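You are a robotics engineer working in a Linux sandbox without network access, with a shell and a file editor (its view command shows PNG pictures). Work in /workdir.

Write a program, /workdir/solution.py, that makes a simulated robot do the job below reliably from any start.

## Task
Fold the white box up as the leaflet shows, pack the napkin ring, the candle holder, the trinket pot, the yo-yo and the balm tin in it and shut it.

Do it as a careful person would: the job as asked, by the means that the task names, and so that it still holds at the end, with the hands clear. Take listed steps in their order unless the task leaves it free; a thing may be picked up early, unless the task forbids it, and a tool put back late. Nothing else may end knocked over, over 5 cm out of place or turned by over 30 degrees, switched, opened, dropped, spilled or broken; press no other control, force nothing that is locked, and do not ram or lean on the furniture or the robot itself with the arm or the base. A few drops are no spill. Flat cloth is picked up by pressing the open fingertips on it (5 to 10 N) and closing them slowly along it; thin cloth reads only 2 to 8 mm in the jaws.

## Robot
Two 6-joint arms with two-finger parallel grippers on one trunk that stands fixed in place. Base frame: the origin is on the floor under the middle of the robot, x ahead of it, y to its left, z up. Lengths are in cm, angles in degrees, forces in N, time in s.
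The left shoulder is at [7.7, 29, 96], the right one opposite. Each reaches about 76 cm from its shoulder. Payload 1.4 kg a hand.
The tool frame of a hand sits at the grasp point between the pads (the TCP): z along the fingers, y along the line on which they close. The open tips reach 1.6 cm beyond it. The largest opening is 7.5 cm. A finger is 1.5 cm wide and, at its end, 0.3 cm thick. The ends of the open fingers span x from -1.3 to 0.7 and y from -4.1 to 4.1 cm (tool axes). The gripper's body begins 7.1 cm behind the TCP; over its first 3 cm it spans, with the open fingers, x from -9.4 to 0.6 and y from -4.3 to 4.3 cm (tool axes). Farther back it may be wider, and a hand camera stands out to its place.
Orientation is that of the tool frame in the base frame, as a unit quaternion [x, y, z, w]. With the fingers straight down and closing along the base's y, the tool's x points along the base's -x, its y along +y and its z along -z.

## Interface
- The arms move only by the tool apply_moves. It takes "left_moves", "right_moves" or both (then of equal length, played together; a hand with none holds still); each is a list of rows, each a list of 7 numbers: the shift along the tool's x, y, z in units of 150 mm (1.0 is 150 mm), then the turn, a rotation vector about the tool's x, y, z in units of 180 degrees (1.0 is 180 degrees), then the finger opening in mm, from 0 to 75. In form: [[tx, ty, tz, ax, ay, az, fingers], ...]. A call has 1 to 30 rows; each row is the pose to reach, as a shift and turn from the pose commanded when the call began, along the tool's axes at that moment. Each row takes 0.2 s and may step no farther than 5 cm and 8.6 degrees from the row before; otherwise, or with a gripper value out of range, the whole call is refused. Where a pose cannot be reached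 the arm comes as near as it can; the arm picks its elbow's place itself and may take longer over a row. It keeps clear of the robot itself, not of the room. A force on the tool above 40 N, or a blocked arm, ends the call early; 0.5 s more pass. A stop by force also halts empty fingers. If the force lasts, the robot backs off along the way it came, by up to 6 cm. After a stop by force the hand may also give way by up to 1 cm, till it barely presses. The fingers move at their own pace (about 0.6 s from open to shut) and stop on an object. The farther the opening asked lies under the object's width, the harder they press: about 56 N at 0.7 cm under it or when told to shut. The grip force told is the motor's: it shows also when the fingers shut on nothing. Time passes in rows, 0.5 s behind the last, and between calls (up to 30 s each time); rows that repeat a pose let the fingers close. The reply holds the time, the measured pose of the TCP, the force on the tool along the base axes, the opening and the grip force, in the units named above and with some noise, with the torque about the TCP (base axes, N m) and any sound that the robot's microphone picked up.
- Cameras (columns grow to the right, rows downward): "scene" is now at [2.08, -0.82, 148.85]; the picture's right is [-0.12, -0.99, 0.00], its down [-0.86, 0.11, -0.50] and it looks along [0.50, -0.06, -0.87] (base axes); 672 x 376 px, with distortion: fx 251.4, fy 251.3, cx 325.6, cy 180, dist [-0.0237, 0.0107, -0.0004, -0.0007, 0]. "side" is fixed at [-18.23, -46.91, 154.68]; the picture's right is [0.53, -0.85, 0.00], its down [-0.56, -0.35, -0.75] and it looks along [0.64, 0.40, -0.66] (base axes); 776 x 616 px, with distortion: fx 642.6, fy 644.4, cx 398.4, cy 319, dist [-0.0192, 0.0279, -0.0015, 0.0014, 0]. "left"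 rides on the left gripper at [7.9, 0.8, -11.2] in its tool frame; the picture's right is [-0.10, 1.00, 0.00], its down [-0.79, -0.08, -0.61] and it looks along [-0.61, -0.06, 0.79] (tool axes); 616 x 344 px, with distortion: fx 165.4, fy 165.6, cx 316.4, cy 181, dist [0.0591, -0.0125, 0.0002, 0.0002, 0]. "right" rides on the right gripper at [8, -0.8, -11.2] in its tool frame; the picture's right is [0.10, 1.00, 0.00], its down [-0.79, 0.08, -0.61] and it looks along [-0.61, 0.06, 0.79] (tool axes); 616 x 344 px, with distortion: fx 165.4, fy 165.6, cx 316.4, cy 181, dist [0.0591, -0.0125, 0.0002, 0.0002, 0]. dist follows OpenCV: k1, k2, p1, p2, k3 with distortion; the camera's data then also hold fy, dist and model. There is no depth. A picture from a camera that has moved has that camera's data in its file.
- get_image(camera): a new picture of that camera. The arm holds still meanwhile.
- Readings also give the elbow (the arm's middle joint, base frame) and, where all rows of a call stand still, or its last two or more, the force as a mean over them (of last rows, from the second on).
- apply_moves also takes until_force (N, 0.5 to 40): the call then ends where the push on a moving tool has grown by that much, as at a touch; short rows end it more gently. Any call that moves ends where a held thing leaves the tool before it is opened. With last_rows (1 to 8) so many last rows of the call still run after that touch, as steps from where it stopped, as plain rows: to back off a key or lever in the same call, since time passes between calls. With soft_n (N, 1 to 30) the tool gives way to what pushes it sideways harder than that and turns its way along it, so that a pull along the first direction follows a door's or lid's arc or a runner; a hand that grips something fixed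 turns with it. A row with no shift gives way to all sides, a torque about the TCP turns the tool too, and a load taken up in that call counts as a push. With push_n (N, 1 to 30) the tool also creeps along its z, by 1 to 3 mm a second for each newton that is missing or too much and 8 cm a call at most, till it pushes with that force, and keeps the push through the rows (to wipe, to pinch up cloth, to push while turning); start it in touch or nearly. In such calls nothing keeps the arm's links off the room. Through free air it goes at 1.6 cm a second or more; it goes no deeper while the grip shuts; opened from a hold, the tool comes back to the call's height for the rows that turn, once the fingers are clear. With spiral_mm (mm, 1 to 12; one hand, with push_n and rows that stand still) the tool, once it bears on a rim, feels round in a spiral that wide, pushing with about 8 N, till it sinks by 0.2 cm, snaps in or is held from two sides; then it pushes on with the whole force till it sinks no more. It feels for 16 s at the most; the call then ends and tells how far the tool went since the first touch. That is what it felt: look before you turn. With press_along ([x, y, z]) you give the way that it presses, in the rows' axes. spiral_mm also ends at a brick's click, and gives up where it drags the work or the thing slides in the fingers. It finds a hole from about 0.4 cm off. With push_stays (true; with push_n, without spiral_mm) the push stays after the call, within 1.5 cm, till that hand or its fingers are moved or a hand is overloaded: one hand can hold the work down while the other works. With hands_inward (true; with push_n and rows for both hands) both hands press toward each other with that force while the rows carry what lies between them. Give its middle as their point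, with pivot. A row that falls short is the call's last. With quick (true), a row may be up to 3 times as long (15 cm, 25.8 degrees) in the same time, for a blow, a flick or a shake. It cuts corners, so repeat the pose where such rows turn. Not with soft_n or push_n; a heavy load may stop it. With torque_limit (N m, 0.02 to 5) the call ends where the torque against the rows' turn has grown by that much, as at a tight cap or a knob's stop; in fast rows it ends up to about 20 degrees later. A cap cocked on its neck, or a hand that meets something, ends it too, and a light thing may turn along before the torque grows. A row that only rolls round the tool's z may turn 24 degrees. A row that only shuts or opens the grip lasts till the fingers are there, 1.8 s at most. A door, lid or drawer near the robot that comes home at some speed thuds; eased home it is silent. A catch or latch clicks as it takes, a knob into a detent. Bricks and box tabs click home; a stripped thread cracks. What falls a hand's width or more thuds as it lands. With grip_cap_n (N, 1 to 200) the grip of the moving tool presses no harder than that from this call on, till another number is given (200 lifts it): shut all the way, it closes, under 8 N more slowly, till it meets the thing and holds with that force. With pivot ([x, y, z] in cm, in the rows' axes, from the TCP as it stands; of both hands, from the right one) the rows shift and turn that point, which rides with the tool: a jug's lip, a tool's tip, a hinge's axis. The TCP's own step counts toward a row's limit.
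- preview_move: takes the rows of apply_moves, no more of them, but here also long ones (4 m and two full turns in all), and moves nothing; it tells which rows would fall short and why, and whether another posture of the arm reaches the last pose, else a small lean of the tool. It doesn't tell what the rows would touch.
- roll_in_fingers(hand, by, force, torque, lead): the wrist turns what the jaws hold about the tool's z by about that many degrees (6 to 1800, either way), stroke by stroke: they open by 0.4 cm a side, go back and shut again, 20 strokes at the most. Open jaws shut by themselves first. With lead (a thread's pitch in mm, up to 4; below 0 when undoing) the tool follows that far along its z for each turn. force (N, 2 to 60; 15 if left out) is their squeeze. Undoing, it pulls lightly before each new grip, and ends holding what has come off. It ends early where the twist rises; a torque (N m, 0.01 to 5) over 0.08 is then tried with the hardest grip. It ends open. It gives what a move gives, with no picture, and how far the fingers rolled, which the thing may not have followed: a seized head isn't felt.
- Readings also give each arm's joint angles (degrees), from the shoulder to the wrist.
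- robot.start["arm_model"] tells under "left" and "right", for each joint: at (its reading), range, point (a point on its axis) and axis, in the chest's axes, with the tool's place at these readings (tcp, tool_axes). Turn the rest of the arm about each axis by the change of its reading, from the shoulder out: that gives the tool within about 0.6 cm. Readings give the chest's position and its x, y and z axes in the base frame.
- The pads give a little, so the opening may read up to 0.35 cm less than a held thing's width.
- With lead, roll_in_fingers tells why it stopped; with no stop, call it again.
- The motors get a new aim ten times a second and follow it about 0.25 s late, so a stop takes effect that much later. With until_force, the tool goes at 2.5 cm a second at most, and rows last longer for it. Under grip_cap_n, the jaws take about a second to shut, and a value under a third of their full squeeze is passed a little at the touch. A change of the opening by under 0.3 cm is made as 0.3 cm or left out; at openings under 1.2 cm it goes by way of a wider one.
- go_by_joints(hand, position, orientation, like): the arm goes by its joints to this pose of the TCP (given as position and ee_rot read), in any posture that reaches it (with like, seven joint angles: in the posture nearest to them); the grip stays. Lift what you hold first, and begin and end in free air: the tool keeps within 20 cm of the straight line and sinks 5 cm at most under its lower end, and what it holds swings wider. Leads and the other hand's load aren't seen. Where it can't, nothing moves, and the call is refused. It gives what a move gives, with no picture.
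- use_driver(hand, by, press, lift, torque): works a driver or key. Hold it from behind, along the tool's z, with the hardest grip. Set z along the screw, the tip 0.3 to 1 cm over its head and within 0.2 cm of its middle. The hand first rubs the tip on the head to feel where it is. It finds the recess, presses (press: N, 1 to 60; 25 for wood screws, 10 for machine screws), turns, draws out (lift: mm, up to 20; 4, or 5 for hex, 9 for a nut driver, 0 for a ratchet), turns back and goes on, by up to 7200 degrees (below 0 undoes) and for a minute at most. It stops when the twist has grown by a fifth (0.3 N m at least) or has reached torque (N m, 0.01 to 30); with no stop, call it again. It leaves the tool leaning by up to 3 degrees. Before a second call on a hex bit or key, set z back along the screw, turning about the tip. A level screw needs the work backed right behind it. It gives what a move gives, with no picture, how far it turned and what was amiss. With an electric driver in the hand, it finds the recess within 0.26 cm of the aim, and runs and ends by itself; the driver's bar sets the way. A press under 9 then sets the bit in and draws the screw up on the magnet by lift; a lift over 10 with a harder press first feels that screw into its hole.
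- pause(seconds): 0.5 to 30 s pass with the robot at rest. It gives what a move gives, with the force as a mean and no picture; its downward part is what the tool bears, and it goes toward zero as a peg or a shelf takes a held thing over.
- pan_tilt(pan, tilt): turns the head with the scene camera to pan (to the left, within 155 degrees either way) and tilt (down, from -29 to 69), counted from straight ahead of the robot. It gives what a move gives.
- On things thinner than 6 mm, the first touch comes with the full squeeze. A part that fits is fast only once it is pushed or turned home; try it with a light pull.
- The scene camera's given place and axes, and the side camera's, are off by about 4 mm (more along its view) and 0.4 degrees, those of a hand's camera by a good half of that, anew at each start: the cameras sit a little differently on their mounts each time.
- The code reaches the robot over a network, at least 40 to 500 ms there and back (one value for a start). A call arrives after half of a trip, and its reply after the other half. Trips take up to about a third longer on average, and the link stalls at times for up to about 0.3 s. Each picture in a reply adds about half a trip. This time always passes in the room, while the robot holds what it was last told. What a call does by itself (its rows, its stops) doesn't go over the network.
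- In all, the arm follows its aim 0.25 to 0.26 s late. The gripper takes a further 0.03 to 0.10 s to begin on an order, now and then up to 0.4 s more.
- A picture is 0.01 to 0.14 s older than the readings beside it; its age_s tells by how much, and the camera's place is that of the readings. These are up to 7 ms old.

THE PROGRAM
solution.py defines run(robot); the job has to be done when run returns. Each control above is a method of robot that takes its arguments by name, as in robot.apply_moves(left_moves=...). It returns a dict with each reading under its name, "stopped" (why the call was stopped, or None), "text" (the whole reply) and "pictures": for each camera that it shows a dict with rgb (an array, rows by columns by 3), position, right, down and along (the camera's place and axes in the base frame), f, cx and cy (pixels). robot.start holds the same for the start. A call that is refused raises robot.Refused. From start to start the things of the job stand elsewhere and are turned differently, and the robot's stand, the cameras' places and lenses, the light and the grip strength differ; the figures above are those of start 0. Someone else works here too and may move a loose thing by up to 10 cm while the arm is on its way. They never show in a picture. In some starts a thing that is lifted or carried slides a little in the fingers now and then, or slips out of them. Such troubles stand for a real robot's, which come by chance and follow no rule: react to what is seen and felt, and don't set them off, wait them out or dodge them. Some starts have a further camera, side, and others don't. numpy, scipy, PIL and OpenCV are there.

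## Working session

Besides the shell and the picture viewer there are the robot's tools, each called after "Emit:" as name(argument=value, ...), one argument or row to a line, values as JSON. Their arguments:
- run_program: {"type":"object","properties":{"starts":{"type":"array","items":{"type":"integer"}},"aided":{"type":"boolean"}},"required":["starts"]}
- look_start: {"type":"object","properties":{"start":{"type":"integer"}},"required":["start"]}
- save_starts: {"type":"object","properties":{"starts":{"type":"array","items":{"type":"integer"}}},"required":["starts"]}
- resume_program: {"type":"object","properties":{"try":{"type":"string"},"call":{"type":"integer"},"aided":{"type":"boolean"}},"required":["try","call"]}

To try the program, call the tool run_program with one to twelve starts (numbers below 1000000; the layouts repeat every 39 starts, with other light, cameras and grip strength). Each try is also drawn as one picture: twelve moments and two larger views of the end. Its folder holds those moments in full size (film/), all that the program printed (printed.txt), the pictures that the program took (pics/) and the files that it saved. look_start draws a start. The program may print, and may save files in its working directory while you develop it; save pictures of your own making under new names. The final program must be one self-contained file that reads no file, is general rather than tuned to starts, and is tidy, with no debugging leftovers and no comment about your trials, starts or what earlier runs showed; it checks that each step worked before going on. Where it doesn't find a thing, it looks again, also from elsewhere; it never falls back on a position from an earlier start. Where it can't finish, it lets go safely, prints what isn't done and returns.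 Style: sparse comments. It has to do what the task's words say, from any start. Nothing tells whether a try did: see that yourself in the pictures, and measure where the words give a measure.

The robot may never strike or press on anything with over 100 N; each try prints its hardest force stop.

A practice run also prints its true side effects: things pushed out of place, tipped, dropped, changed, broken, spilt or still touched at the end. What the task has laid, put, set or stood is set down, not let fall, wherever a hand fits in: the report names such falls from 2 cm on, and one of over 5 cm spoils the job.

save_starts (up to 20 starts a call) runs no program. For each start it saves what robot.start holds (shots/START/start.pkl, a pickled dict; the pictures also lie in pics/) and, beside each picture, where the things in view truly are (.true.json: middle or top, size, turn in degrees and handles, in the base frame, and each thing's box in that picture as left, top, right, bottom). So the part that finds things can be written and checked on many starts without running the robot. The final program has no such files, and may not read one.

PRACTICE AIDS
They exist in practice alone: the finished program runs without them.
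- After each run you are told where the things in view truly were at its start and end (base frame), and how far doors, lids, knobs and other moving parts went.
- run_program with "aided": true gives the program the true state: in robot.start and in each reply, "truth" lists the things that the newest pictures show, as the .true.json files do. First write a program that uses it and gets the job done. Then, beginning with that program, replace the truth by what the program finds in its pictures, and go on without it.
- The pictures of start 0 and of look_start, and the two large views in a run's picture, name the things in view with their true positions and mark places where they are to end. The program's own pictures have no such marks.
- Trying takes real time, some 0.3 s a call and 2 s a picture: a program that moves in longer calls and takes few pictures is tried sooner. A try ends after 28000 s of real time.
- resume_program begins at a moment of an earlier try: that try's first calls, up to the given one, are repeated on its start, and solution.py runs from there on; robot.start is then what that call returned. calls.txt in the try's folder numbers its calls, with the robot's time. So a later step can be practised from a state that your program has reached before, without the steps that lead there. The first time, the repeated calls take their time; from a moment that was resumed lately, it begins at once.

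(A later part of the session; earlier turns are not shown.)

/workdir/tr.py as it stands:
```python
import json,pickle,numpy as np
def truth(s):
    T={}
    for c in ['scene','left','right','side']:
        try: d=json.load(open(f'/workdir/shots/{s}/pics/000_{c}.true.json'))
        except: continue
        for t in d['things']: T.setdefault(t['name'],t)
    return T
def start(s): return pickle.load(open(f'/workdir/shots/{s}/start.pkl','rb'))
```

```bash
cd /workdir && cat src/30_see.py
```

```text
# ---------------------------------------------------------------- seeing

def cuboid(*spans):
    return np.stack(np.meshgrid(*spans), -1).reshape(-1, 3)


def tube(a, b, r):
    d = unit(np.subtract(b, a))
    u = unit(np.cross(d, [.3, .5, .8]))
    turn = np.linspace(0, 2 * np.pi, 10, endpoint=False)[:, None]
    ring = r * (u * np.cos(turn) + np.cross(d, u) * np.sin(turn))
    return np.concatenate([ring + p for p in np.linspace(a, b, 6)])


FINGER = np.array([[x, y, 1.6 - h] for h, t in ((0, .35), (7.1, 2.8), (8.7, 2.8))
                   for x in (.75, max(-9.2, -.7 - 1.2 * h)) for y in (0, t)])
PLATFORM = cuboid(np.linspace(-10, 17.3, 6), np.linspace(-45, 45, 12), (83.5, 89))


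def arm_parts(hand, q, shift, width):
    """Convex lumps that together cover an arm."""
    p, R, joints, axes = chain(hand, q)
    side = SIDE[hand]
    finger = FINGER + Y * width / 2
    tool = [finger, finger * [1, -1, 1], cuboid((-9.4, .8), (-4.6, 4.6), (-10.5, -7.1)),
            tube((-4.4, 0, -10), (-4.4, 0, -21), 3.6),
            cuboid((6.6, 10.2), (.8 * side - 1.8, .8 * side + 1.8), (-13.8, -10.2)),
            tube((-1, 0, -15), (8, .8 * side, -12.5), 1)]
    elbow = joints[2]
    bend = elbow + rot(Z, -side * q[0]) @ rot(Y, q[1] + q[2] - 90) @ [2, 0, 6]
    links = [tube(joints[1] - Z * 6, elbow, 3.8), tube(elbow * 1.4 - bend * .4, bend * 1.4 - elbow * .4, 4.8),
             tube(bend, joints[3], 3.6), tube(joints[3], joints[4], 3.6), tube(joints[4], joints[4] + side * axes[4] * 9, 3.3)]
    return [part @ R.T + p + shift for part in tool] + [part + shift for part in links]


class View:
    """A picture, its camera's pose and what the robot itself hides in it."""

    def __init__(self, picture, p, R, slack, parts=()):
        self.rgb = picture['rgb'].astype(np.float32)
        self.p, self.R, self.slack = p, R, np.repeat(slack, 3)
        self.f = np.array([picture['f'], picture.get('fy', picture['f'])])
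        self.centre = np.array([picture['cx'], picture['cy']])
        self.dist = np.array(picture.get('dist', np.zeros(5)), float)
        red, green, blue = np.moveaxis(cv2.blur(self.rgb, (5, 5)), 2, 0) + 1
        brown = (red > 1.35 * blue) & (red > 1.12 * green) & (red < 1.8 * green) & (red > 50)
        self.wood = np.median(self.rgb[brown], 0) if brown.sum() > 500 else np.array([130., 90, 62])
        # zero on wood, lit or shaded, and about one on lit card
        pale = self.rgb[..., 2] / self.wood[2] - self.rgb[..., 0] / self.wood[0]
        self.pale = cv2.GaussianBlur(pale, (0, 0), .7) / 1.4
        self.hidden = np.zeros(pale.shape, np.uint8)
        for part in parts:
            uv, ok = self.project(part)
            if ok.sum() > 2:
                cv2.fillConvexPoly(self.hidden, cv2.convexHull(uv[ok].astype(np.int32)), 1)
        self.hidden = cv2.dilate(self.hidden, np.ones((7, 7), np.uint8))
        self.hidden[:2] = self.hidden[-2:] = self.hidden[:, :2] = self.hidden[:, -2:] = 1

    def project(self, P):
        Q = (P - self.p) @ self.R
        xy = Q[..., :2] / np.maximum(Q[..., 2:], 1e-3)
        r = np.sum(xy ** 2, -1, keepdims=True)
        ok = (Q[..., 2] > 1) & (r[..., 0] < 12)
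        k1, k2, p1, p2, k3 = self.dist
        r = np.minimum(r, 4.5)
        t = np.array([p2, p1])
        bent = xy * (1 + k1 * r + k2 * r ** 2 + k3 * r ** 3 + 2 * (xy @ t)[..., None]) + t * r
        return np.clip(bent * self.f + self.centre, -2000, 2000), ok

    def shows(self, P):
        uv, ok = self.project(P)
        h, w = self.hidden.shape
        i = np.clip(np.rint(uv), 0, [w - 1, h - 1]).astype(int)
        return uv, ok & (self.hidden[i[..., 1], i[..., 0]] == 0)

    def sample(self, uv, image=None):
        image = self.pale if image is None else image
        return map_coordinates(image, [uv[..., 1], uv[..., 0]], order=1, mode='nearest')

    def nudge(self, step):
        self.p = self.p + step[:3]
        self.R = turned(step[3:]) @ self.R

    def plan(self, xs, ys, z):
        """The picture redrawn on a level plane, rows along x."""
        uv, ok = self.shows(np.stack(np.meshgrid(xs, ys, [z], indexing='ij'), -1)[:, :, 0])
        uv = uv.astype(np.float32)
        return [cv2.remap(image, uv[..., 0], uv[..., 1], cv2.INTER_LINEAR) for image in (self.rgb, self.pale)] + [ok]


def build_outline():
    """Points along all panel edges: panel, place, direction, and whether it is a crease."""
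    rows, walls = [], np.zeros((len(PANELS), 10, 3))
    for k, (name, (parent, at, axis, poly)) in enumerate(PANELS.items()):
        poly = np.array(poly)
        hull = ConvexHull(poly).equations
        walls[k, :len(hull)] = hull
        for a, b in zip(poly, np.roll(poly, -1, 0)):
            length = np.linalg.norm(b - a)
            along = (b - a) / length
            for t in np.arange(.3, length - .25, .45):
                p = a + along * t
                on = lambda at, axis: abs((p - at) @ [axis[1], -axis[0]]) < .01
                crease = parent is not None and on(at, axis)
                if crease or not any(v[0] == name and on(v[1], v[2]) for v in PANELS.values()):
                    rows.append([k, *p, 0, *along, 0, crease])
    rows = np.array(rows)
    return rows[:, 0].astype(int), rows[:, 1:4], rows[:, 4:7], rows[:, 7] > 0, walls


EDGE_PANEL, EDGE_AT, EDGE_ALONG, EDGE_CREASE, PANEL_WALLS = build_outline()


def lineage(name):
    return [] if name == 'floor' else [name] + lineage(PANELS[name][0])


MOVED_BY = np.array([[hinge in lineage(name) for hinge in NAMES] for name in NAMES])


def card_along(origin, P, Rs, ts):
    """How far along the rays through P each panel is met, with P at 1."""
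    o = np.einsum('kij,ki->kj', Rs, origin - ts)
    d = np.einsum('kij,ni->nkj', Rs, P - origin)
    t = -o[:, 2] / np.where(abs(d[..., 2]) < 1e-9, 1e-9, d[..., 2])
    xy = o[:, :2] + t[..., None] * d[..., :2]
    within = (np.einsum('nkj,kej->nke', xy, PANEL_WALLS[..., :2]) + PANEL_WALLS[..., 2]).max(2) <= 1e-6
    return np.where(within & (t > 0), t, np.inf)


def edges_in_view(view, frames, only=None, masked=True):
    """Where the picture should step down from card: panel, point, pixel and outward normal."""
    Rs, ts = (np.array([frames[n][i] for n in NAMES]) for i in (0, 1))
    pick = np.ones(len(EDGE_PANEL), bool) if only is None else only[EDGE_PANEL]
    k, crease = EDGE_PANEL[pick], EDGE_CREASE[pick]
    mid = np.einsum('nij,nj->ni', Rs[k], EDGE_AT[pick]) + ts[k]
    along = np.einsum('nij,nj->ni', Rs[k], EDGE_ALONG[pick])
    ray = mid - view.p
    depth = np.linalg.norm(ray, axis=1, keepdims=True)
    face = -Rs[k, :, 2] * np.sign(np.sum(Rs[k, :, 2] * ray, 1, keepdims=True))
    outward = np.cross(along, Rs[k, :, 2])
    across = np.cross(ray, along)
    across *= np.sign(np.sum(across * outward, 1, keepdims=True)) / (np.linalg.norm(across, axis=1, keepdims=True) + 1e-9)
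    pixel = depth / view.f[0]
    P = mid + CARD / 2 * np.where(crease[:, None], across, face)
    inner = card_along(view.p, mid - across * pixel * 1.2, Rs, ts)
    outer = card_along(view.p, mid + across * (pixel * 2 + .15), Rs, ts).min(1)
    own = inner[np.arange(len(k)), k]
    bare = np.isinf(outer) & np.isfinite(own) & (inner.min(1) > np.where(np.isfinite(own), own, 0) - .35 / depth[:, 0])
    # against other card only a cut edge shows, as a dark strip
    strip = ~crease & (-np.sum(outward * ray, 1) > .5 * depth[:, 0]) & np.isfinite(outer) & (outer > 1 + 1 / depth[:, 0])
    strip &= inner.min(1) > 1 - .6 / depth[:, 0]
    k = np.r_[k[bare | strip & np.isfinite(own)], k[strip]]
    P, along, across = (np.r_[a[bare | strip & np.isfinite(own)], b[strip]]
                        for a, b in ((P, mid - CARD / 2 * face), (along, along), (across, -across)))
    uv, ok = view.shows(P) if masked else view.project(P)
    n = (view.project(P + .05 * along)[0] - uv)[:, ::-1] * [1, -1]
    n *= np.sign(np.sum(n * (view.project(P + .05 * across)[0] - uv), 1, keepdims=True))
    n /= np.linalg.norm(n, axis=1, keepdims=True) + 1e-9
    return k[ok], P[ok], uv[ok], n[ok]


def nearest_steps(view, uv, n, reach):
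    """Offset along each normal to the best step down, and its height."""
    s = np.arange(-reach - 2, reach + 2.01, .5)
    line = view.sample(uv[:, None] + s[:, None] * n[:, None])
    step, s = line[:, :-4] - line[:, 4:], s[2:-2]
    peak = (step[:, 1:-1] >= step[:, :-2]) & (step[:, 1:-1] > step[:, 2:])
    merit = np.where(peak, np.minimum(step[:, 1:-1], .35) * np.exp(-(s[1:-1] / reach) ** 2), 0)
    i, j = np.arange(len(uv)), merit.argmax(1) + 1
    a, b, c = step[i, j - 1], step[i, j], step[i, j + 1]
    return s[j] + .25 * np.clip((a - c) / np.minimum(a - 2 * b + c, -1e-6), -1, 1), b * (merit.max(1, initial=0) > 0)


def fit(views, box, play, reaches, only=None):
    """Move box, creases and cameras till the edges lie on the pictures.

    play: how unsure x, y, yaw and each crease are. Returns the share and count of
    matched edge points, and the information matrix.
    """
    sure = np.concatenate([play] + [v.slack for v in views]) ** -2.
    total = np.zeros(len(sure))
    for reach in reaches:
        frames = box.frames()
        axes = np.array([frames[n][0] @ PANELS[n][2] for n in NAMES[1:]])
        pivots = np.array([box.on(n, *PANELS[n][1]) for n in NAMES[1:]])
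        H, g, matched, expected = np.diag(sure), -sure * total, 0, 1
        for i, view in enumerate(views):
            k, P, uv, n = edges_in_view(view, frames, only)
            off, height = nearest_steps(view, uv, n, reach)
            D = np.stack([np.sum((view.project(P + .01 * e)[0] - uv) * n, 1) for e in (X, Y, Z)], 1) * 100
            J = np.zeros((len(P), len(sure)))
            J[:, :2], J[:, 2] = D[:, :2], np.radians(np.cross(P - box.c, D)[:, 2])
            J[:, 3:17] = np.radians(np.sum(np.cross(P[:, None] - pivots, D[:, None]) * axes, 2)) * MOVED_BY[k, 1:]
            J[:, 17 + 6 * i:23 + 6 * i] = -np.c_[D, np.radians(np.cross(P - view.p, D))]
            w = np.clip((height - .05) / .25, 0, 1) / (1 + (off / max(.5, reach / 3)) ** 2) / max(1, reach / 3) ** 2
            H, g = H + J.T * w @ J, g + J.T @ (w * off)
            matched += np.sum((abs(off) < 1.2) & (height > .07))
            expected += len(P)
        step = np.linalg.solve(H, g)
        total += step
        box.c, box.yaw = box.c + [*step[:2], 0], box.yaw + step[2]
        for name, d in zip(NAMES[1:], step[3:17]):
            box.a[name] += d
        for view, d in zip(views, step[17:].reshape(-1, 6)):
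            view.nudge(d)
    return matched / expected, matched, H


def scan(views, box, name, low, high):
    """The crease angle that the pictures support best, and that support."""
    angles, only = np.arange(low, high + 1, 2.), MOVED_BY[:, NAMES.index(name)]
    support = np.zeros(len(angles))
    for i, a in enumerate(angles):
        frames = box.frames(**{name: a})
        for view in views:
            _, _, uv, n = edges_in_view(view, frames, only)
            step = view.sample(uv - n) - view.sample(uv + n)
            support[i] += np.sum(np.clip(step / .2, -.3, 1) - .2)
    return angles[support.argmax()], support.max()


def search(view, box, centres, yaws, gap=3):
    """Try the box in many places of one picture and leave it in the best."""
    soft = np.clip(cv2.GaussianBlur(view.pale, (0, 0), gap / 3) / .35, 0, 1)
    best = -np.inf, box.c, box.yaw
    for box.yaw in yaws:
        _, P, _, n = edges_in_view(view, box.frames(), masked=False)
        P, n = P[::len(P) // 80 + 1], n[::len(P) // 80 + 1] * gap
        uv, ok = view.shows(P + (centres - box.c)[:, None])
        score = np.mean((view.sample(uv - n, soft) - view.sample(uv + n, soft) - .15) * ok, 1)
        best = max(best, (score.max(), centres[score.argmax()], box.yaw), key=lambda b: b[0])
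    score, box.c, box.yaw = best
    return score


def places(x, y, half_x, half_y, step):
    return cuboid(np.arange(x - half_x, x + half_x + .01, step), np.arange(y - half_y, y + half_y + .01, step), [TABLE])
```

```bash
cd /workdir && cat src/40_arm.py src/50_rig.py
```

```text
# ---------------------------------------------------------------- the arms

LAG = np.array([.05, .22, .22, .5, .4, .4])         # degrees that friction holds a joint back
STIFFNESS = np.array([350, 350, 350, 35, 20, 20.])  # N m per radian


class Arm:
    """Poses are those of the point midway between the fingertips, with the arm's errors taken out."""

    def __init__(self, rig, hand):
        self.rig, self.hand = rig, hand
        self.error = np.zeros(15)  # joint offsets, base shift, camera mount
        self.grip = min(75., 10 * self.width)
        self.contact = TIP
        self.restart()
        self.adrift = False

    def restart(self):
        self.q = self.sent = self.read()
        self.aim, self.row = self.pose(), np.r_[self.q, self.grip]
        self.lead, self.trim, self.force = np.zeros(6), np.zeros(6), np.zeros(3)

    @property
    def width(self):
        return self.rig.last[self.hand + '_width']

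    def read(self):
        last = self.rig.last
        return ik(self.hand, np.array(last[self.hand + '_position']), Rot.from_quat(last[self.hand + '_ee_rot']).as_matrix())

    def pose(self, q=None):
        p, R = fk(self.hand, (self.read() if q is None else q) + self.error[:6])
        return p + R @ TIP + self.error[6:9], R

    def joints(self, p, R):
        q = ik(self.hand, p - R @ TIP - self.error[6:9], R)
        return None if q is None else q - self.error[:6]

    def parts(self, q=None, width=None):
        q = self.read() if q is None else q
        return arm_parts(self.hand, q + self.error[:6], self.error[6:9], self.width if width is None else width)

    def wind_up(self, q, force):
        """How far the soft joints must be sent past q for the contact point to push with force."""
        p, R, joints, axes = chain(self.hand, q)
        return np.degrees(np.sum(axes * np.cross(p + R @ self.contact - joints, force), 1) / 100 / STIFFNESS)

    def plan(self, *way, step=3., turn=7., hold=0, force=None, grip=None):
        """Rows through the poses (place, axes and perhaps a grip), ending with force and hold rows at rest."""
        stops, (p, R), grip = [], self.aim, self.grip if grip is None else grip
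        for goal, axes, *new_grip in way:
            grip, swing = new_grip[0] if new_grip else grip, turn_of(R.T @ axes)
            n = math.ceil(max(1, np.linalg.norm(goal - p) / step, np.linalg.norm(swing) / turn))
            stops += [(self.joints(p + (goal - p) * t, R @ turned(swing * t)), grip) for t in np.arange(1, n + 1) / n]
            p, R = goal, axes
        if min((slack_in_joints(q) for q, _ in stops), default=0) < 0:
            raise Blocked(f'the {self.hand} arm cannot reach {np.round(p)}')
        stops += [(stops[-1][0] if stops else self.q, grip)] * hold
        old, new, rows = self.force, self.force if force is None else np.array(force, float), []
        for k, (q, g) in enumerate(stops):
            self.lead, self.q = np.clip(self.lead + (q - self.q) * 3, -LAG, LAG), q
            push = old + (new - old) * min(1, (k + 1) / max(1, len(stops) - hold / 2))
            rows.append(np.r_[q + self.lead + self.trim + self.wind_up(q, push), g, q])
        self.aim, self.force, self.grip = (p, R), new, grip
        return rows

    def move(self, *way, cap=None, **how):
        self.rig.play({self: self.plan(*way, **how)}, cap)

    def to(self, p, **how):
        self.move((p, self.aim[1]), **how)

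    def true_up(self, share=.6):
        """Make up for what the arm trails its aim by in free air."""
        self.trim = self.trim + share * np.clip(self.q - self.read(), -3, 3)

    def swing(self, p, R, **how):
        """Through free air, by the joints where the straight way is out of their range."""
        self.trim, self.contact = np.zeros(6), TIP
        self.recover()
        try:
            self.move((p, R), **how)
        except Blocked:
            goal = self.joints(p, R)
            if self.adrift or slack_in_joints(goal) < 0:
                raise
            self.move(*(self.pose(q) for q in np.linspace(self.q, goal, 13)[1:]), **how)

    def recover(self):
        """After a stop the robot's own idea of the commanded pose is only roughly known: set it anew."""
        if self.adrift:
            p, R = fk(self.hand, self.sent)
            try:
                self.rig.call('go_by_joints', hand=self.hand, position=p.tolist(), orientation=Rot.from_matrix(R).as_quat().tolist(),
                              like=self.rig.last[self.hand + '_joint angles'])
            except self.rig.robot.Refused as why:
                log('refused', why)  #D
                return
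            self.adrift = False


def row_between(hand, q0, q1):
    (p0, R0), (p1, R1) = fk(hand, q0), fk(hand, q1)
    return np.r_[(p1 - p0) @ R0 / 15, turn_of(R0.T @ R1) / 180]


class Rig:
    """The robot with both arms and its cameras, and what it knows of the box."""

    def __init__(self, robot):
        self.robot, self.last, self.heard = robot, robot.start, ''
        self.left, self.right = self.arms = Arm(self, 'left'), Arm(self, 'right')
        self.box = Box()
        self.head_error, self.sightings, self.box_places = np.zeros(6), [], []

    def call(self, name, **arguments):
        self.last = getattr(self.robot, name)(**arguments)
        self.heard += str(self.last.get('heard') or '')

    def play(self, plans, cap=None):
        """Run both arms' rows together, in calls and steps that the robot accepts."""
        while any(plans.values()):
            count = max(map(len, plans.values()))
            plans = {arm: rows + (rows or [arm.row])[-1:] * (count - len(rows)) for arm, rows in plans.items()}
            chunk, done = {arm: [] for arm in plans}, []
            while len(done) < 30 and (not done or done[-1] < count):
                k = done[-1] if done else 0
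                ends = {arm: (chunk[arm][-1][:6] if done else arm.sent, rows[k]) for arm, rows in plans.items()}
                strides = [abs(row_between(arm.hand, q, row[:6])) for arm, (q, row) in ends.items()]
                n = math.ceil(max(1, *(max(np.linalg.norm(s[:3]) * 15 / 4.6, np.linalg.norm(s[3:]) * 180 / 8.1) for s in strides)))
                for arm, (q, row) in ends.items():
                    chunk[arm].append(np.r_[q + (row[:6] - q) / n, row[6:]])
                done.append(k + (n == 1))
            moves = {arm.hand + '_moves': [[*row_between(arm.hand, arm.sent, row[:6]).tolist(), float(row[6])] for row in rows]
                     for arm, rows in chunk.items()}
            DEV.chunk = {arm.hand: rows for arm, rows in chunk.items()}  #D
            self.call('apply_moves', **moves, **({} if cap is None else {'grip_cap_n': cap}))
            for arm, rows in chunk.items():
                arm.sent, arm.row = rows[-1][:6], rows[-1]
            why, cap = self.last['stopped'] or next((key for key in self.last if 'out of reach' in key), ''), None
            if why:
                log('  !!', why, *[v for k, v in self.last.items() if 'out of reach' in k])  #D
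                for arm in self.arms:
                    arm.sent, arm.adrift = arm.read(), True
                if 'left the tool' not in why:
                    for arm in self.arms:
                        arm.restart()
                    raise Blocked(why)
                # card that springs out of the jaws ends a call as well; go on from that row
                k = done[min(len(done), max(2, int(why.split('row ')[1].split()[0]))) - 2]
                plans = {arm: plans.get(arm, [])[k:] or [arm.row] for arm in self.arms}
            else:
                plans = {arm: rows[done[-1]:] for arm, rows in plans.items()}

    def camera_pose(self, camera, q, p, R, error):
        """Where a camera truly is that the robot believes to be at p, R."""
        if camera == 'scene':
            return p + error[:3], turned(error[3:]) @ R
        (p0, R0), (p1, R1) = fk(camera, q), fk(camera, q + error[:6])
        return p1 + error[6:9] + R1 @ ((p - p0) @ R0 + error[9:12]), R1 @ turned(error[12:]) @ R0.T @ R

    def view(self, camera):
        picture = self.robot.get_image(camera=camera)['pictures'][camera]
        arm = getattr(self, camera, None)
        u, _, v = np.linalg.svd(np.array([picture[k] for k in ('right', 'down', 'along')]).T)
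        told = camera, arm and arm.read(), np.array(picture['position']), u @ v
        p, R = self.camera_pose(*told, arm.error if arm else self.head_error)
        parts = [PLATFORM] + [part for a in self.arms for k, part in enumerate(a.parts()) if a is not arm or k < 4]
        view = View(picture, p, R, (.07, .12) if arm else (.03, .02), parts)
        view.told = told
        DEV.keep(picture, view, parts)  #D
        return view

    def sight(self, view):
        """Note where this camera is as seen from the flat blank."""
        box = copy.deepcopy(self.box)
        search(view, box, places(*box.c[:2], 5, 5, .5), box.yaw + np.arange(-8, 9, 4), gap=4)
        view.slack = np.repeat([2., 5.], 3)
        share, count, H = fit([view], box, np.r_[.01, .01, .01, np.full(14, .2)], [9, 6, 4, 3, 2, 2])
        log('  sight', view.told[0], round(share, 2), count, np.sqrt(np.diag(np.linalg.inv(H))[17:]))  #D
        if share > .7 and count > 50:
            spread = np.linalg.inv(H)[17:, 17:] + np.diag(np.repeat([.06, .12] if view.told[0] != 'scene' else [.01, .01], 3) ** 2)
            self.sightings.append((view.told, box.local(view.p), box.B.T @ view.R,
                                   np.linalg.cholesky(np.linalg.inv(spread)).T, len(self.box_places) - 1))
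            self.calibrate()

    def calibrate(self):
        """Find the errors of arms and cameras that explain all sightings of the blank."""
        def misfit(x):
            errors, rows = {'left': x[:15], 'right': x[15:30], 'scene': x[30:36]}, [x[:36] / usual]
            for told, p, R, weight, k in self.sightings:
                *centre, yaw = x[36 + 3 * k:39 + 3 * k]
                B, (p1, R1) = rot(Z, yaw), self.camera_pose(*told, errors[told[0]])
                rows.append(weight @ np.r_[B @ p + [*centre, TABLE] - p1, turn_of(B @ R @ R1.T)])
            return np.concatenate(rows + [(x[36:] - start[36:]) / 20])

        usual = np.r_[np.tile(np.repeat([1.5, 3, .25, .2, .25], 3), 2), np.repeat([.5, .4], 3)]
        start = np.concatenate([self.left.error, self.right.error, self.head_error, *self.box_places])
        x = least_squares(misfit, start, loss='soft_l1', f_scale=2, max_nfev=6).x
        log('     misfit before', misfit(start)[36:][6 * len(self.sightings) - 6:][:6], 'rms', np.sqrt(np.mean(misfit(x)[36:] ** 2)).round(2))  #D
        self.left.error, self.right.error, self.head_error = x[:15], x[15:30], x[30:36]
        self.box_places = list(x[36:].reshape(-1, 3))
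        self.box.c[:2], self.box.yaw = x[-3:-1], x[-1]
        for arm in self.arms:
            arm.aim = arm.pose(arm.q)

    def find_box(self, view, area, yaws):
        """Look for the box all over an area; true if one of the best places fits."""
        tries = []
        for yaw in yaws:
            box = copy.deepcopy(self.box)
            tries.append((search(view, box, area, [yaw]), box))
        fits = []
        for _, box in sorted(tries, key=lambda t: -t[0])[:6]:
            share, count, _ = fit([copy.copy(view)], box, np.r_[2, 2, 5, self.crease_play()], [6, 5, 3, 2, 2])
            fits.append((share * min(1, count / 60), box))
        share, box = max(fits, key=lambda t: t[0])
        log('  find', round(share, 2), box.c, round(box.yaw, 1))  #D
        if share > .65:
            self.box.c, self.box.yaw = box.c, (box.yaw + 180) % 360 - 180
        return share > .65

    def crease_play(self):
        return [2. if abs(self.box.a[name]) > 3 else .2 for name in NAMES[1:]]

    def look(self, *cameras, loose=None):
        """Bring the box's place up to date, and measure the loose creases, each within its range."""
        loose = loose or {}
        firm = ~MOVED_BY[:, [NAMES.index(name) for name in loose]].any(1)
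        views = [self.view(camera) for camera in cameras]
        for attempt in range(3):
            box, seen = copy.deepcopy(self.box), [copy.copy(view) for view in views]
            share, count, H = fit(seen, box, np.r_[1, 1, 2, self.crease_play()], [8, 5, 3, 2], firm)
            if share > .6 and count > 30 and (np.diag(np.linalg.inv(H))[:3] < [.02, .02, .3]).all():
                break
            log('  poor look', cameras, round(share, 2), count, np.diag(np.linalg.inv(H))[:3])  #D
            if 'scene' not in cameras:
                cameras, views = ('scene', *cameras), [self.view('scene')] + views
            elif not self.find_box(views[cameras.index('scene')], places(*self.box.c[:2], 13, 13, 1), self.box.yaw + np.arange(-42, 43, 6)):
                raise Failed('I cannot see the box')
        else:
            raise Failed('I cannot see the box')
        for name, (low, high) in loose.items():
            box.a[name], support = scan(seen, box, name, low, high)
            log(f'     scan {name} {box.a[name]:.0f} support {support:.0f}')  #D
        if loose:
            fit(seen, box, np.r_[.2, .2, .5, [2. if abs(box.a[name]) > 3 or name in loose else .2 for name in NAMES[1:]]], [2, 2])
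        moved = np.linalg.norm(box.c - self.box.c) + abs(box.yaw - self.box.yaw) / 4
        self.box.c, self.box.yaw = box.c, box.yaw
        self.box.a.update({name: box.a[name] for name in loose})
        DEV.compare(f'look {cameras} {share:.2f} {count} moved {moved:.2f}', loose, [v.p - w.p for v, w in zip(seen, views)])  #D
        return moved
```

```bash
cd /workdir && cat src/99_dev.py x1.py dry2.py
```

```text
import pickle, builtins, time, traceback
np.set_printoptions(precision=2,suppress=True,linewidth=200)
LOG=open('log.txt','w'); DRYRUN='DRY' in globals()
def log(*a): builtins.print(*a,file=LOG,flush=True)
TRUE={'front':'front wall','rim':'wall top','inner':'inner wall','back':'back wall','lid':'lid','flap':'lid flap','side L':'left side','side R':'right side','front ear L':'left front ear','front ear R':'right front ear','back ear L':'left back ear','back ear R':'right back ear','wing L':'left lid wing','wing R':'right lid wing'}
class Dev:
    def __init__(s): s.T={}; s.shots=[]; s.tag=''; s.touch=(); s.n=0; s.rig=None; s.fresh=set()
    def note(s,r):
        for t in r.get('truth') or []: s.T[t['name'].replace('white box ','')]=t; s.fresh.add(t['name'].replace('white box ',''))
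    def keep(s,pic,view,parts): s.shots.append(dict(n=s.n,tag=s.tag,p=view.p,R=view.R,slack=view.slack,told=view.told,box=(s.rig.box.c.copy(),s.rig.box.yaw,dict(s.rig.box.a)),arms=[(a.hand,a.read(),a.error.copy(),a.width) for a in s.rig.arms],T=dict(s.T)))
    def step(s,tag,*touch): s.tag=tag; s.touch=touch; log('==',tag,f"#{s.n} t={s.rig.last['time_s']:.0f} real={time.time()-s.t0:.0f}")
    def now(s,n): return s.T.get(TRUE[n],{}).get('now',float('nan'))
    def compare(s,tag,names=(),more=''):
        b=s.rig.box; t=s.T.get('white box')
        log('  ',f'#{s.n}',tag,b.c[:2],f'{b.yaw:.1f}',*(['err',b.c[:2]-t['centre'][:2],f"{b.yaw-t['yaw']:.1f}"] if t else []),*[f'| {n} {b.a[n]:.0f} ({s.now(n)})' for n in names],*more)
    def say(s,tag,*names,arms=None):
        r=s.rig; log('    ',tag,*[f'{n} {s.now(n)}' for n in names],*[f"| {a.hand[0]} {r.box.local(a.pose()[0])} e{(a.pose()[0]-a.aim[0])@r.box.B} F{r.last[a.hand+'_wrist_force']} w{a.width} {r.last[a.hand+'_finger_force']}" for a in (arms or r.arms)],r.last.get('heard') or '')
DEV=Dev(); DEV.t0=time.time()
_init=Rig.__init__
def _init2(s,robot): DEV.rig=s; _init(s,robot)
Rig.__init__=_init2
class Tape:
    def __init__(s,robot):
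        s.r=robot; s.Refused=robot.Refused; s.tape=[]; s.old=[]
        if RESUME: s.old=pickle.load(open(f'/workdir/runs/{RESUME[0]}/tape.pkl','rb'))[:RESUME[1]+1]
        s.start=s.old[0][2] if s.old else robot.start; s.tape.append(('start',{},s.start)); DEV.note(s.start)
    def __getattr__(s,name):
        def call(**kw):
            n=len(s.tape)
            if n<len(s.old):
                assert s.old[n][0]==name,(n,name,s.old[n][0]); r=s.old[n][2]
                for k,v in kw.items():
                    if k.endswith('moves') and (np.shape(v)!=np.shape(s.old[n][1].get(k)) or abs(np.array(v)-s.old[n][1][k]).max()>.004): log('REPLAY DIFFERS',n)
            else: r=getattr(s.r,name)(**kw)
            s.tape.append((name,kw,r)); DEV.n=n; DEV.note(r); return r
        return call
_run=run
def run(robot):
    t=Tape(robot)
    try: _run(t)
    except Exception: log(traceback.format_exc()); print('CRASH')
    log('END real',round(time.time()-DEV.t0),'cpu',round(time.process_time()))
    if not DRYRUN: pickle.dump(t.tape,open('tape.pkl','wb')); pickle.dump(DEV.shots,open('shots.pkl','wb'))
def park(arm):
    arm.swing(np.array([25, 46 * SIDE[arm.hand], 98.]), lean(20 * SIDE[arm.hand], 10))
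def run(robot):
    rig=Rig(robot); L,R=rig.arms; box=rig.box
    rig.call('pan_tilt',pan=10,tilt=60)
    park(L); park(R); DEV.step('survey')
    view=rig.view('scene'); assert rig.find_box(view,places(42,15,21,33,1.5),np.arange(-180,180,6))
    rig.box_places.append(np.r_[box.c[:2],box.yaw]); rig.sight(view); y=box.c[1]
    at=lambda x,y,z:np.array([x,y,TABLE+z])
    for p,G in ((at(40,y+6,16),lean(0)),(at(42,y+14,10),lean(0,25)),(at(38,min(y+14,36),12),roll(-45)),(at(36,min(y+16,34),14),lean(-85,30)),(at(40,min(y+12,34),9),lean(-70,44)),(at(34,min(y+6,30),9),lean(-90))):
        L.swing(p,G,hold=2); DEV.say('at',arms=[L]); rig.sight(rig.view('left'))
    L.to(L.aim[0]+Z*10); park(L); y=min(y-16,6)
    for p,G in ((at(36,y-6,16),lean(60,10)),(at(37,y,10),lean(88,40)),(at(36,y+4,12),lean(20,40)),(at(40,y-4,12),roll(45))):
        R.swing(p,G,hold=2); DEV.say('at',arms=[R]); rig.sight(rig.view('right'))
    log(L.error,R.error,rig.head_error,sep='\n') if 0 else [log(e) for e in (L.error,R.error,rig.head_error)]
    rig.look('scene'); rig.look('right'); R.adrift=True; R.recover(); DEV.say('recovered',arms=[R]); R.to(R.aim[0]+Z*5,hold=2); DEV.say('up',arms=[R])
    R.swing(at(38,-8,12),lean(35,22),hold=2); rig.view('right'); park(R)
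    L.swing(*box.pose(0,0,8,lean(0)),grip=0,hold=2); rig.look('left'); L.to(box.at(0,0,1.2),step=1.5,hold=1); L.to(box.at(0,0,.3),step=.4)
    for f in (4,8,16): L.move(force=[0,0,-f],hold=3); DEV.say(f,arms=[L])
    L.move(force=[0,0,0],hold=1); L.to(box.at(0,0,10)); DEV.step('end')
import sys,pickle,os,copy,numpy as np
from scipy.spatial.transform import Rotation as Rot
import tr
src=open('/workdir/solution.py').read()
class Fake:
    class Refused(Exception): pass
    def __init__(f,s):
        f.start=tr.start(s); f.start['truth']=list(tr.truth(s).values()); f.now=dict(f.start); f.now.pop('truth',0); f.pics=f.start['pictures']; f.hook=None
    def apply_moves(f,**kw):
        r=dict(f.now); r['stopped']=None
        for h in('left','right'):
            rows=kw.get(h+'_moves'); R=Rot.from_quat(r[h+'_ee_rot']); p=np.array(r[h+'_position'])
            if not rows: continue
            assert len(rows)<=30
            A=np.array([[0]*7]+rows); assert np.linalg.norm(np.diff(A[:,:3],axis=0),axis=1).max()*15<=5,'step'
            Q=Rot.from_rotvec(A[:,3:6]*np.pi); assert np.degrees((Q[:-1].inv()*Q[1:]).magnitude()).max()<=8.6,'turn'
            r[h+'_position']=list(p+R.apply(A[-1,:3]*15)); r[h+'_ee_rot']=list((R*Q[-1]).as_quat()); r[h+'_width']=A[-1,6]/10; n=len(rows)
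        r['time_s']+=n*.2+.8; f.now=r
        if f.hook: f.hook(r,kw)
        return r
    def get_image(f,camera): return dict(pictures={camera:f.pics.get(camera)})
    def pause(f,seconds): return f.now
    def pan_tilt(f,**k): return f.now
    def go_by_joints(f,**k): return f.now
def load():
    os.makedirs('/tmp/dry',exist_ok=True); os.chdir('/tmp/dry'); G={'DRY':1}; exec(compile(src,'/workdir/solution.py','exec'),G); G['RESUME']=None; return G
if __name__=='__main__':
    for s in map(int,sys.argv[1:]):
        G=load(); f=Fake(s); T=tr.truth(s)['white box']
        def find(self,*a): self.box.c[:2]=T['centre'][:2]; self.box.yaw=T['yaw']; return True
        G['Rig'].find_box=find; G['Rig'].sight=lambda *a:0; G['Rig'].look=lambda *a:0; G['Rig'].view=lambda *a:0
        G['run'](f); t=open('log.txt').read()
        print(s,'dry ok, t=',round(f.now['time_s'])) if 'Traceback' not in t else print(s,t[-300:])
```

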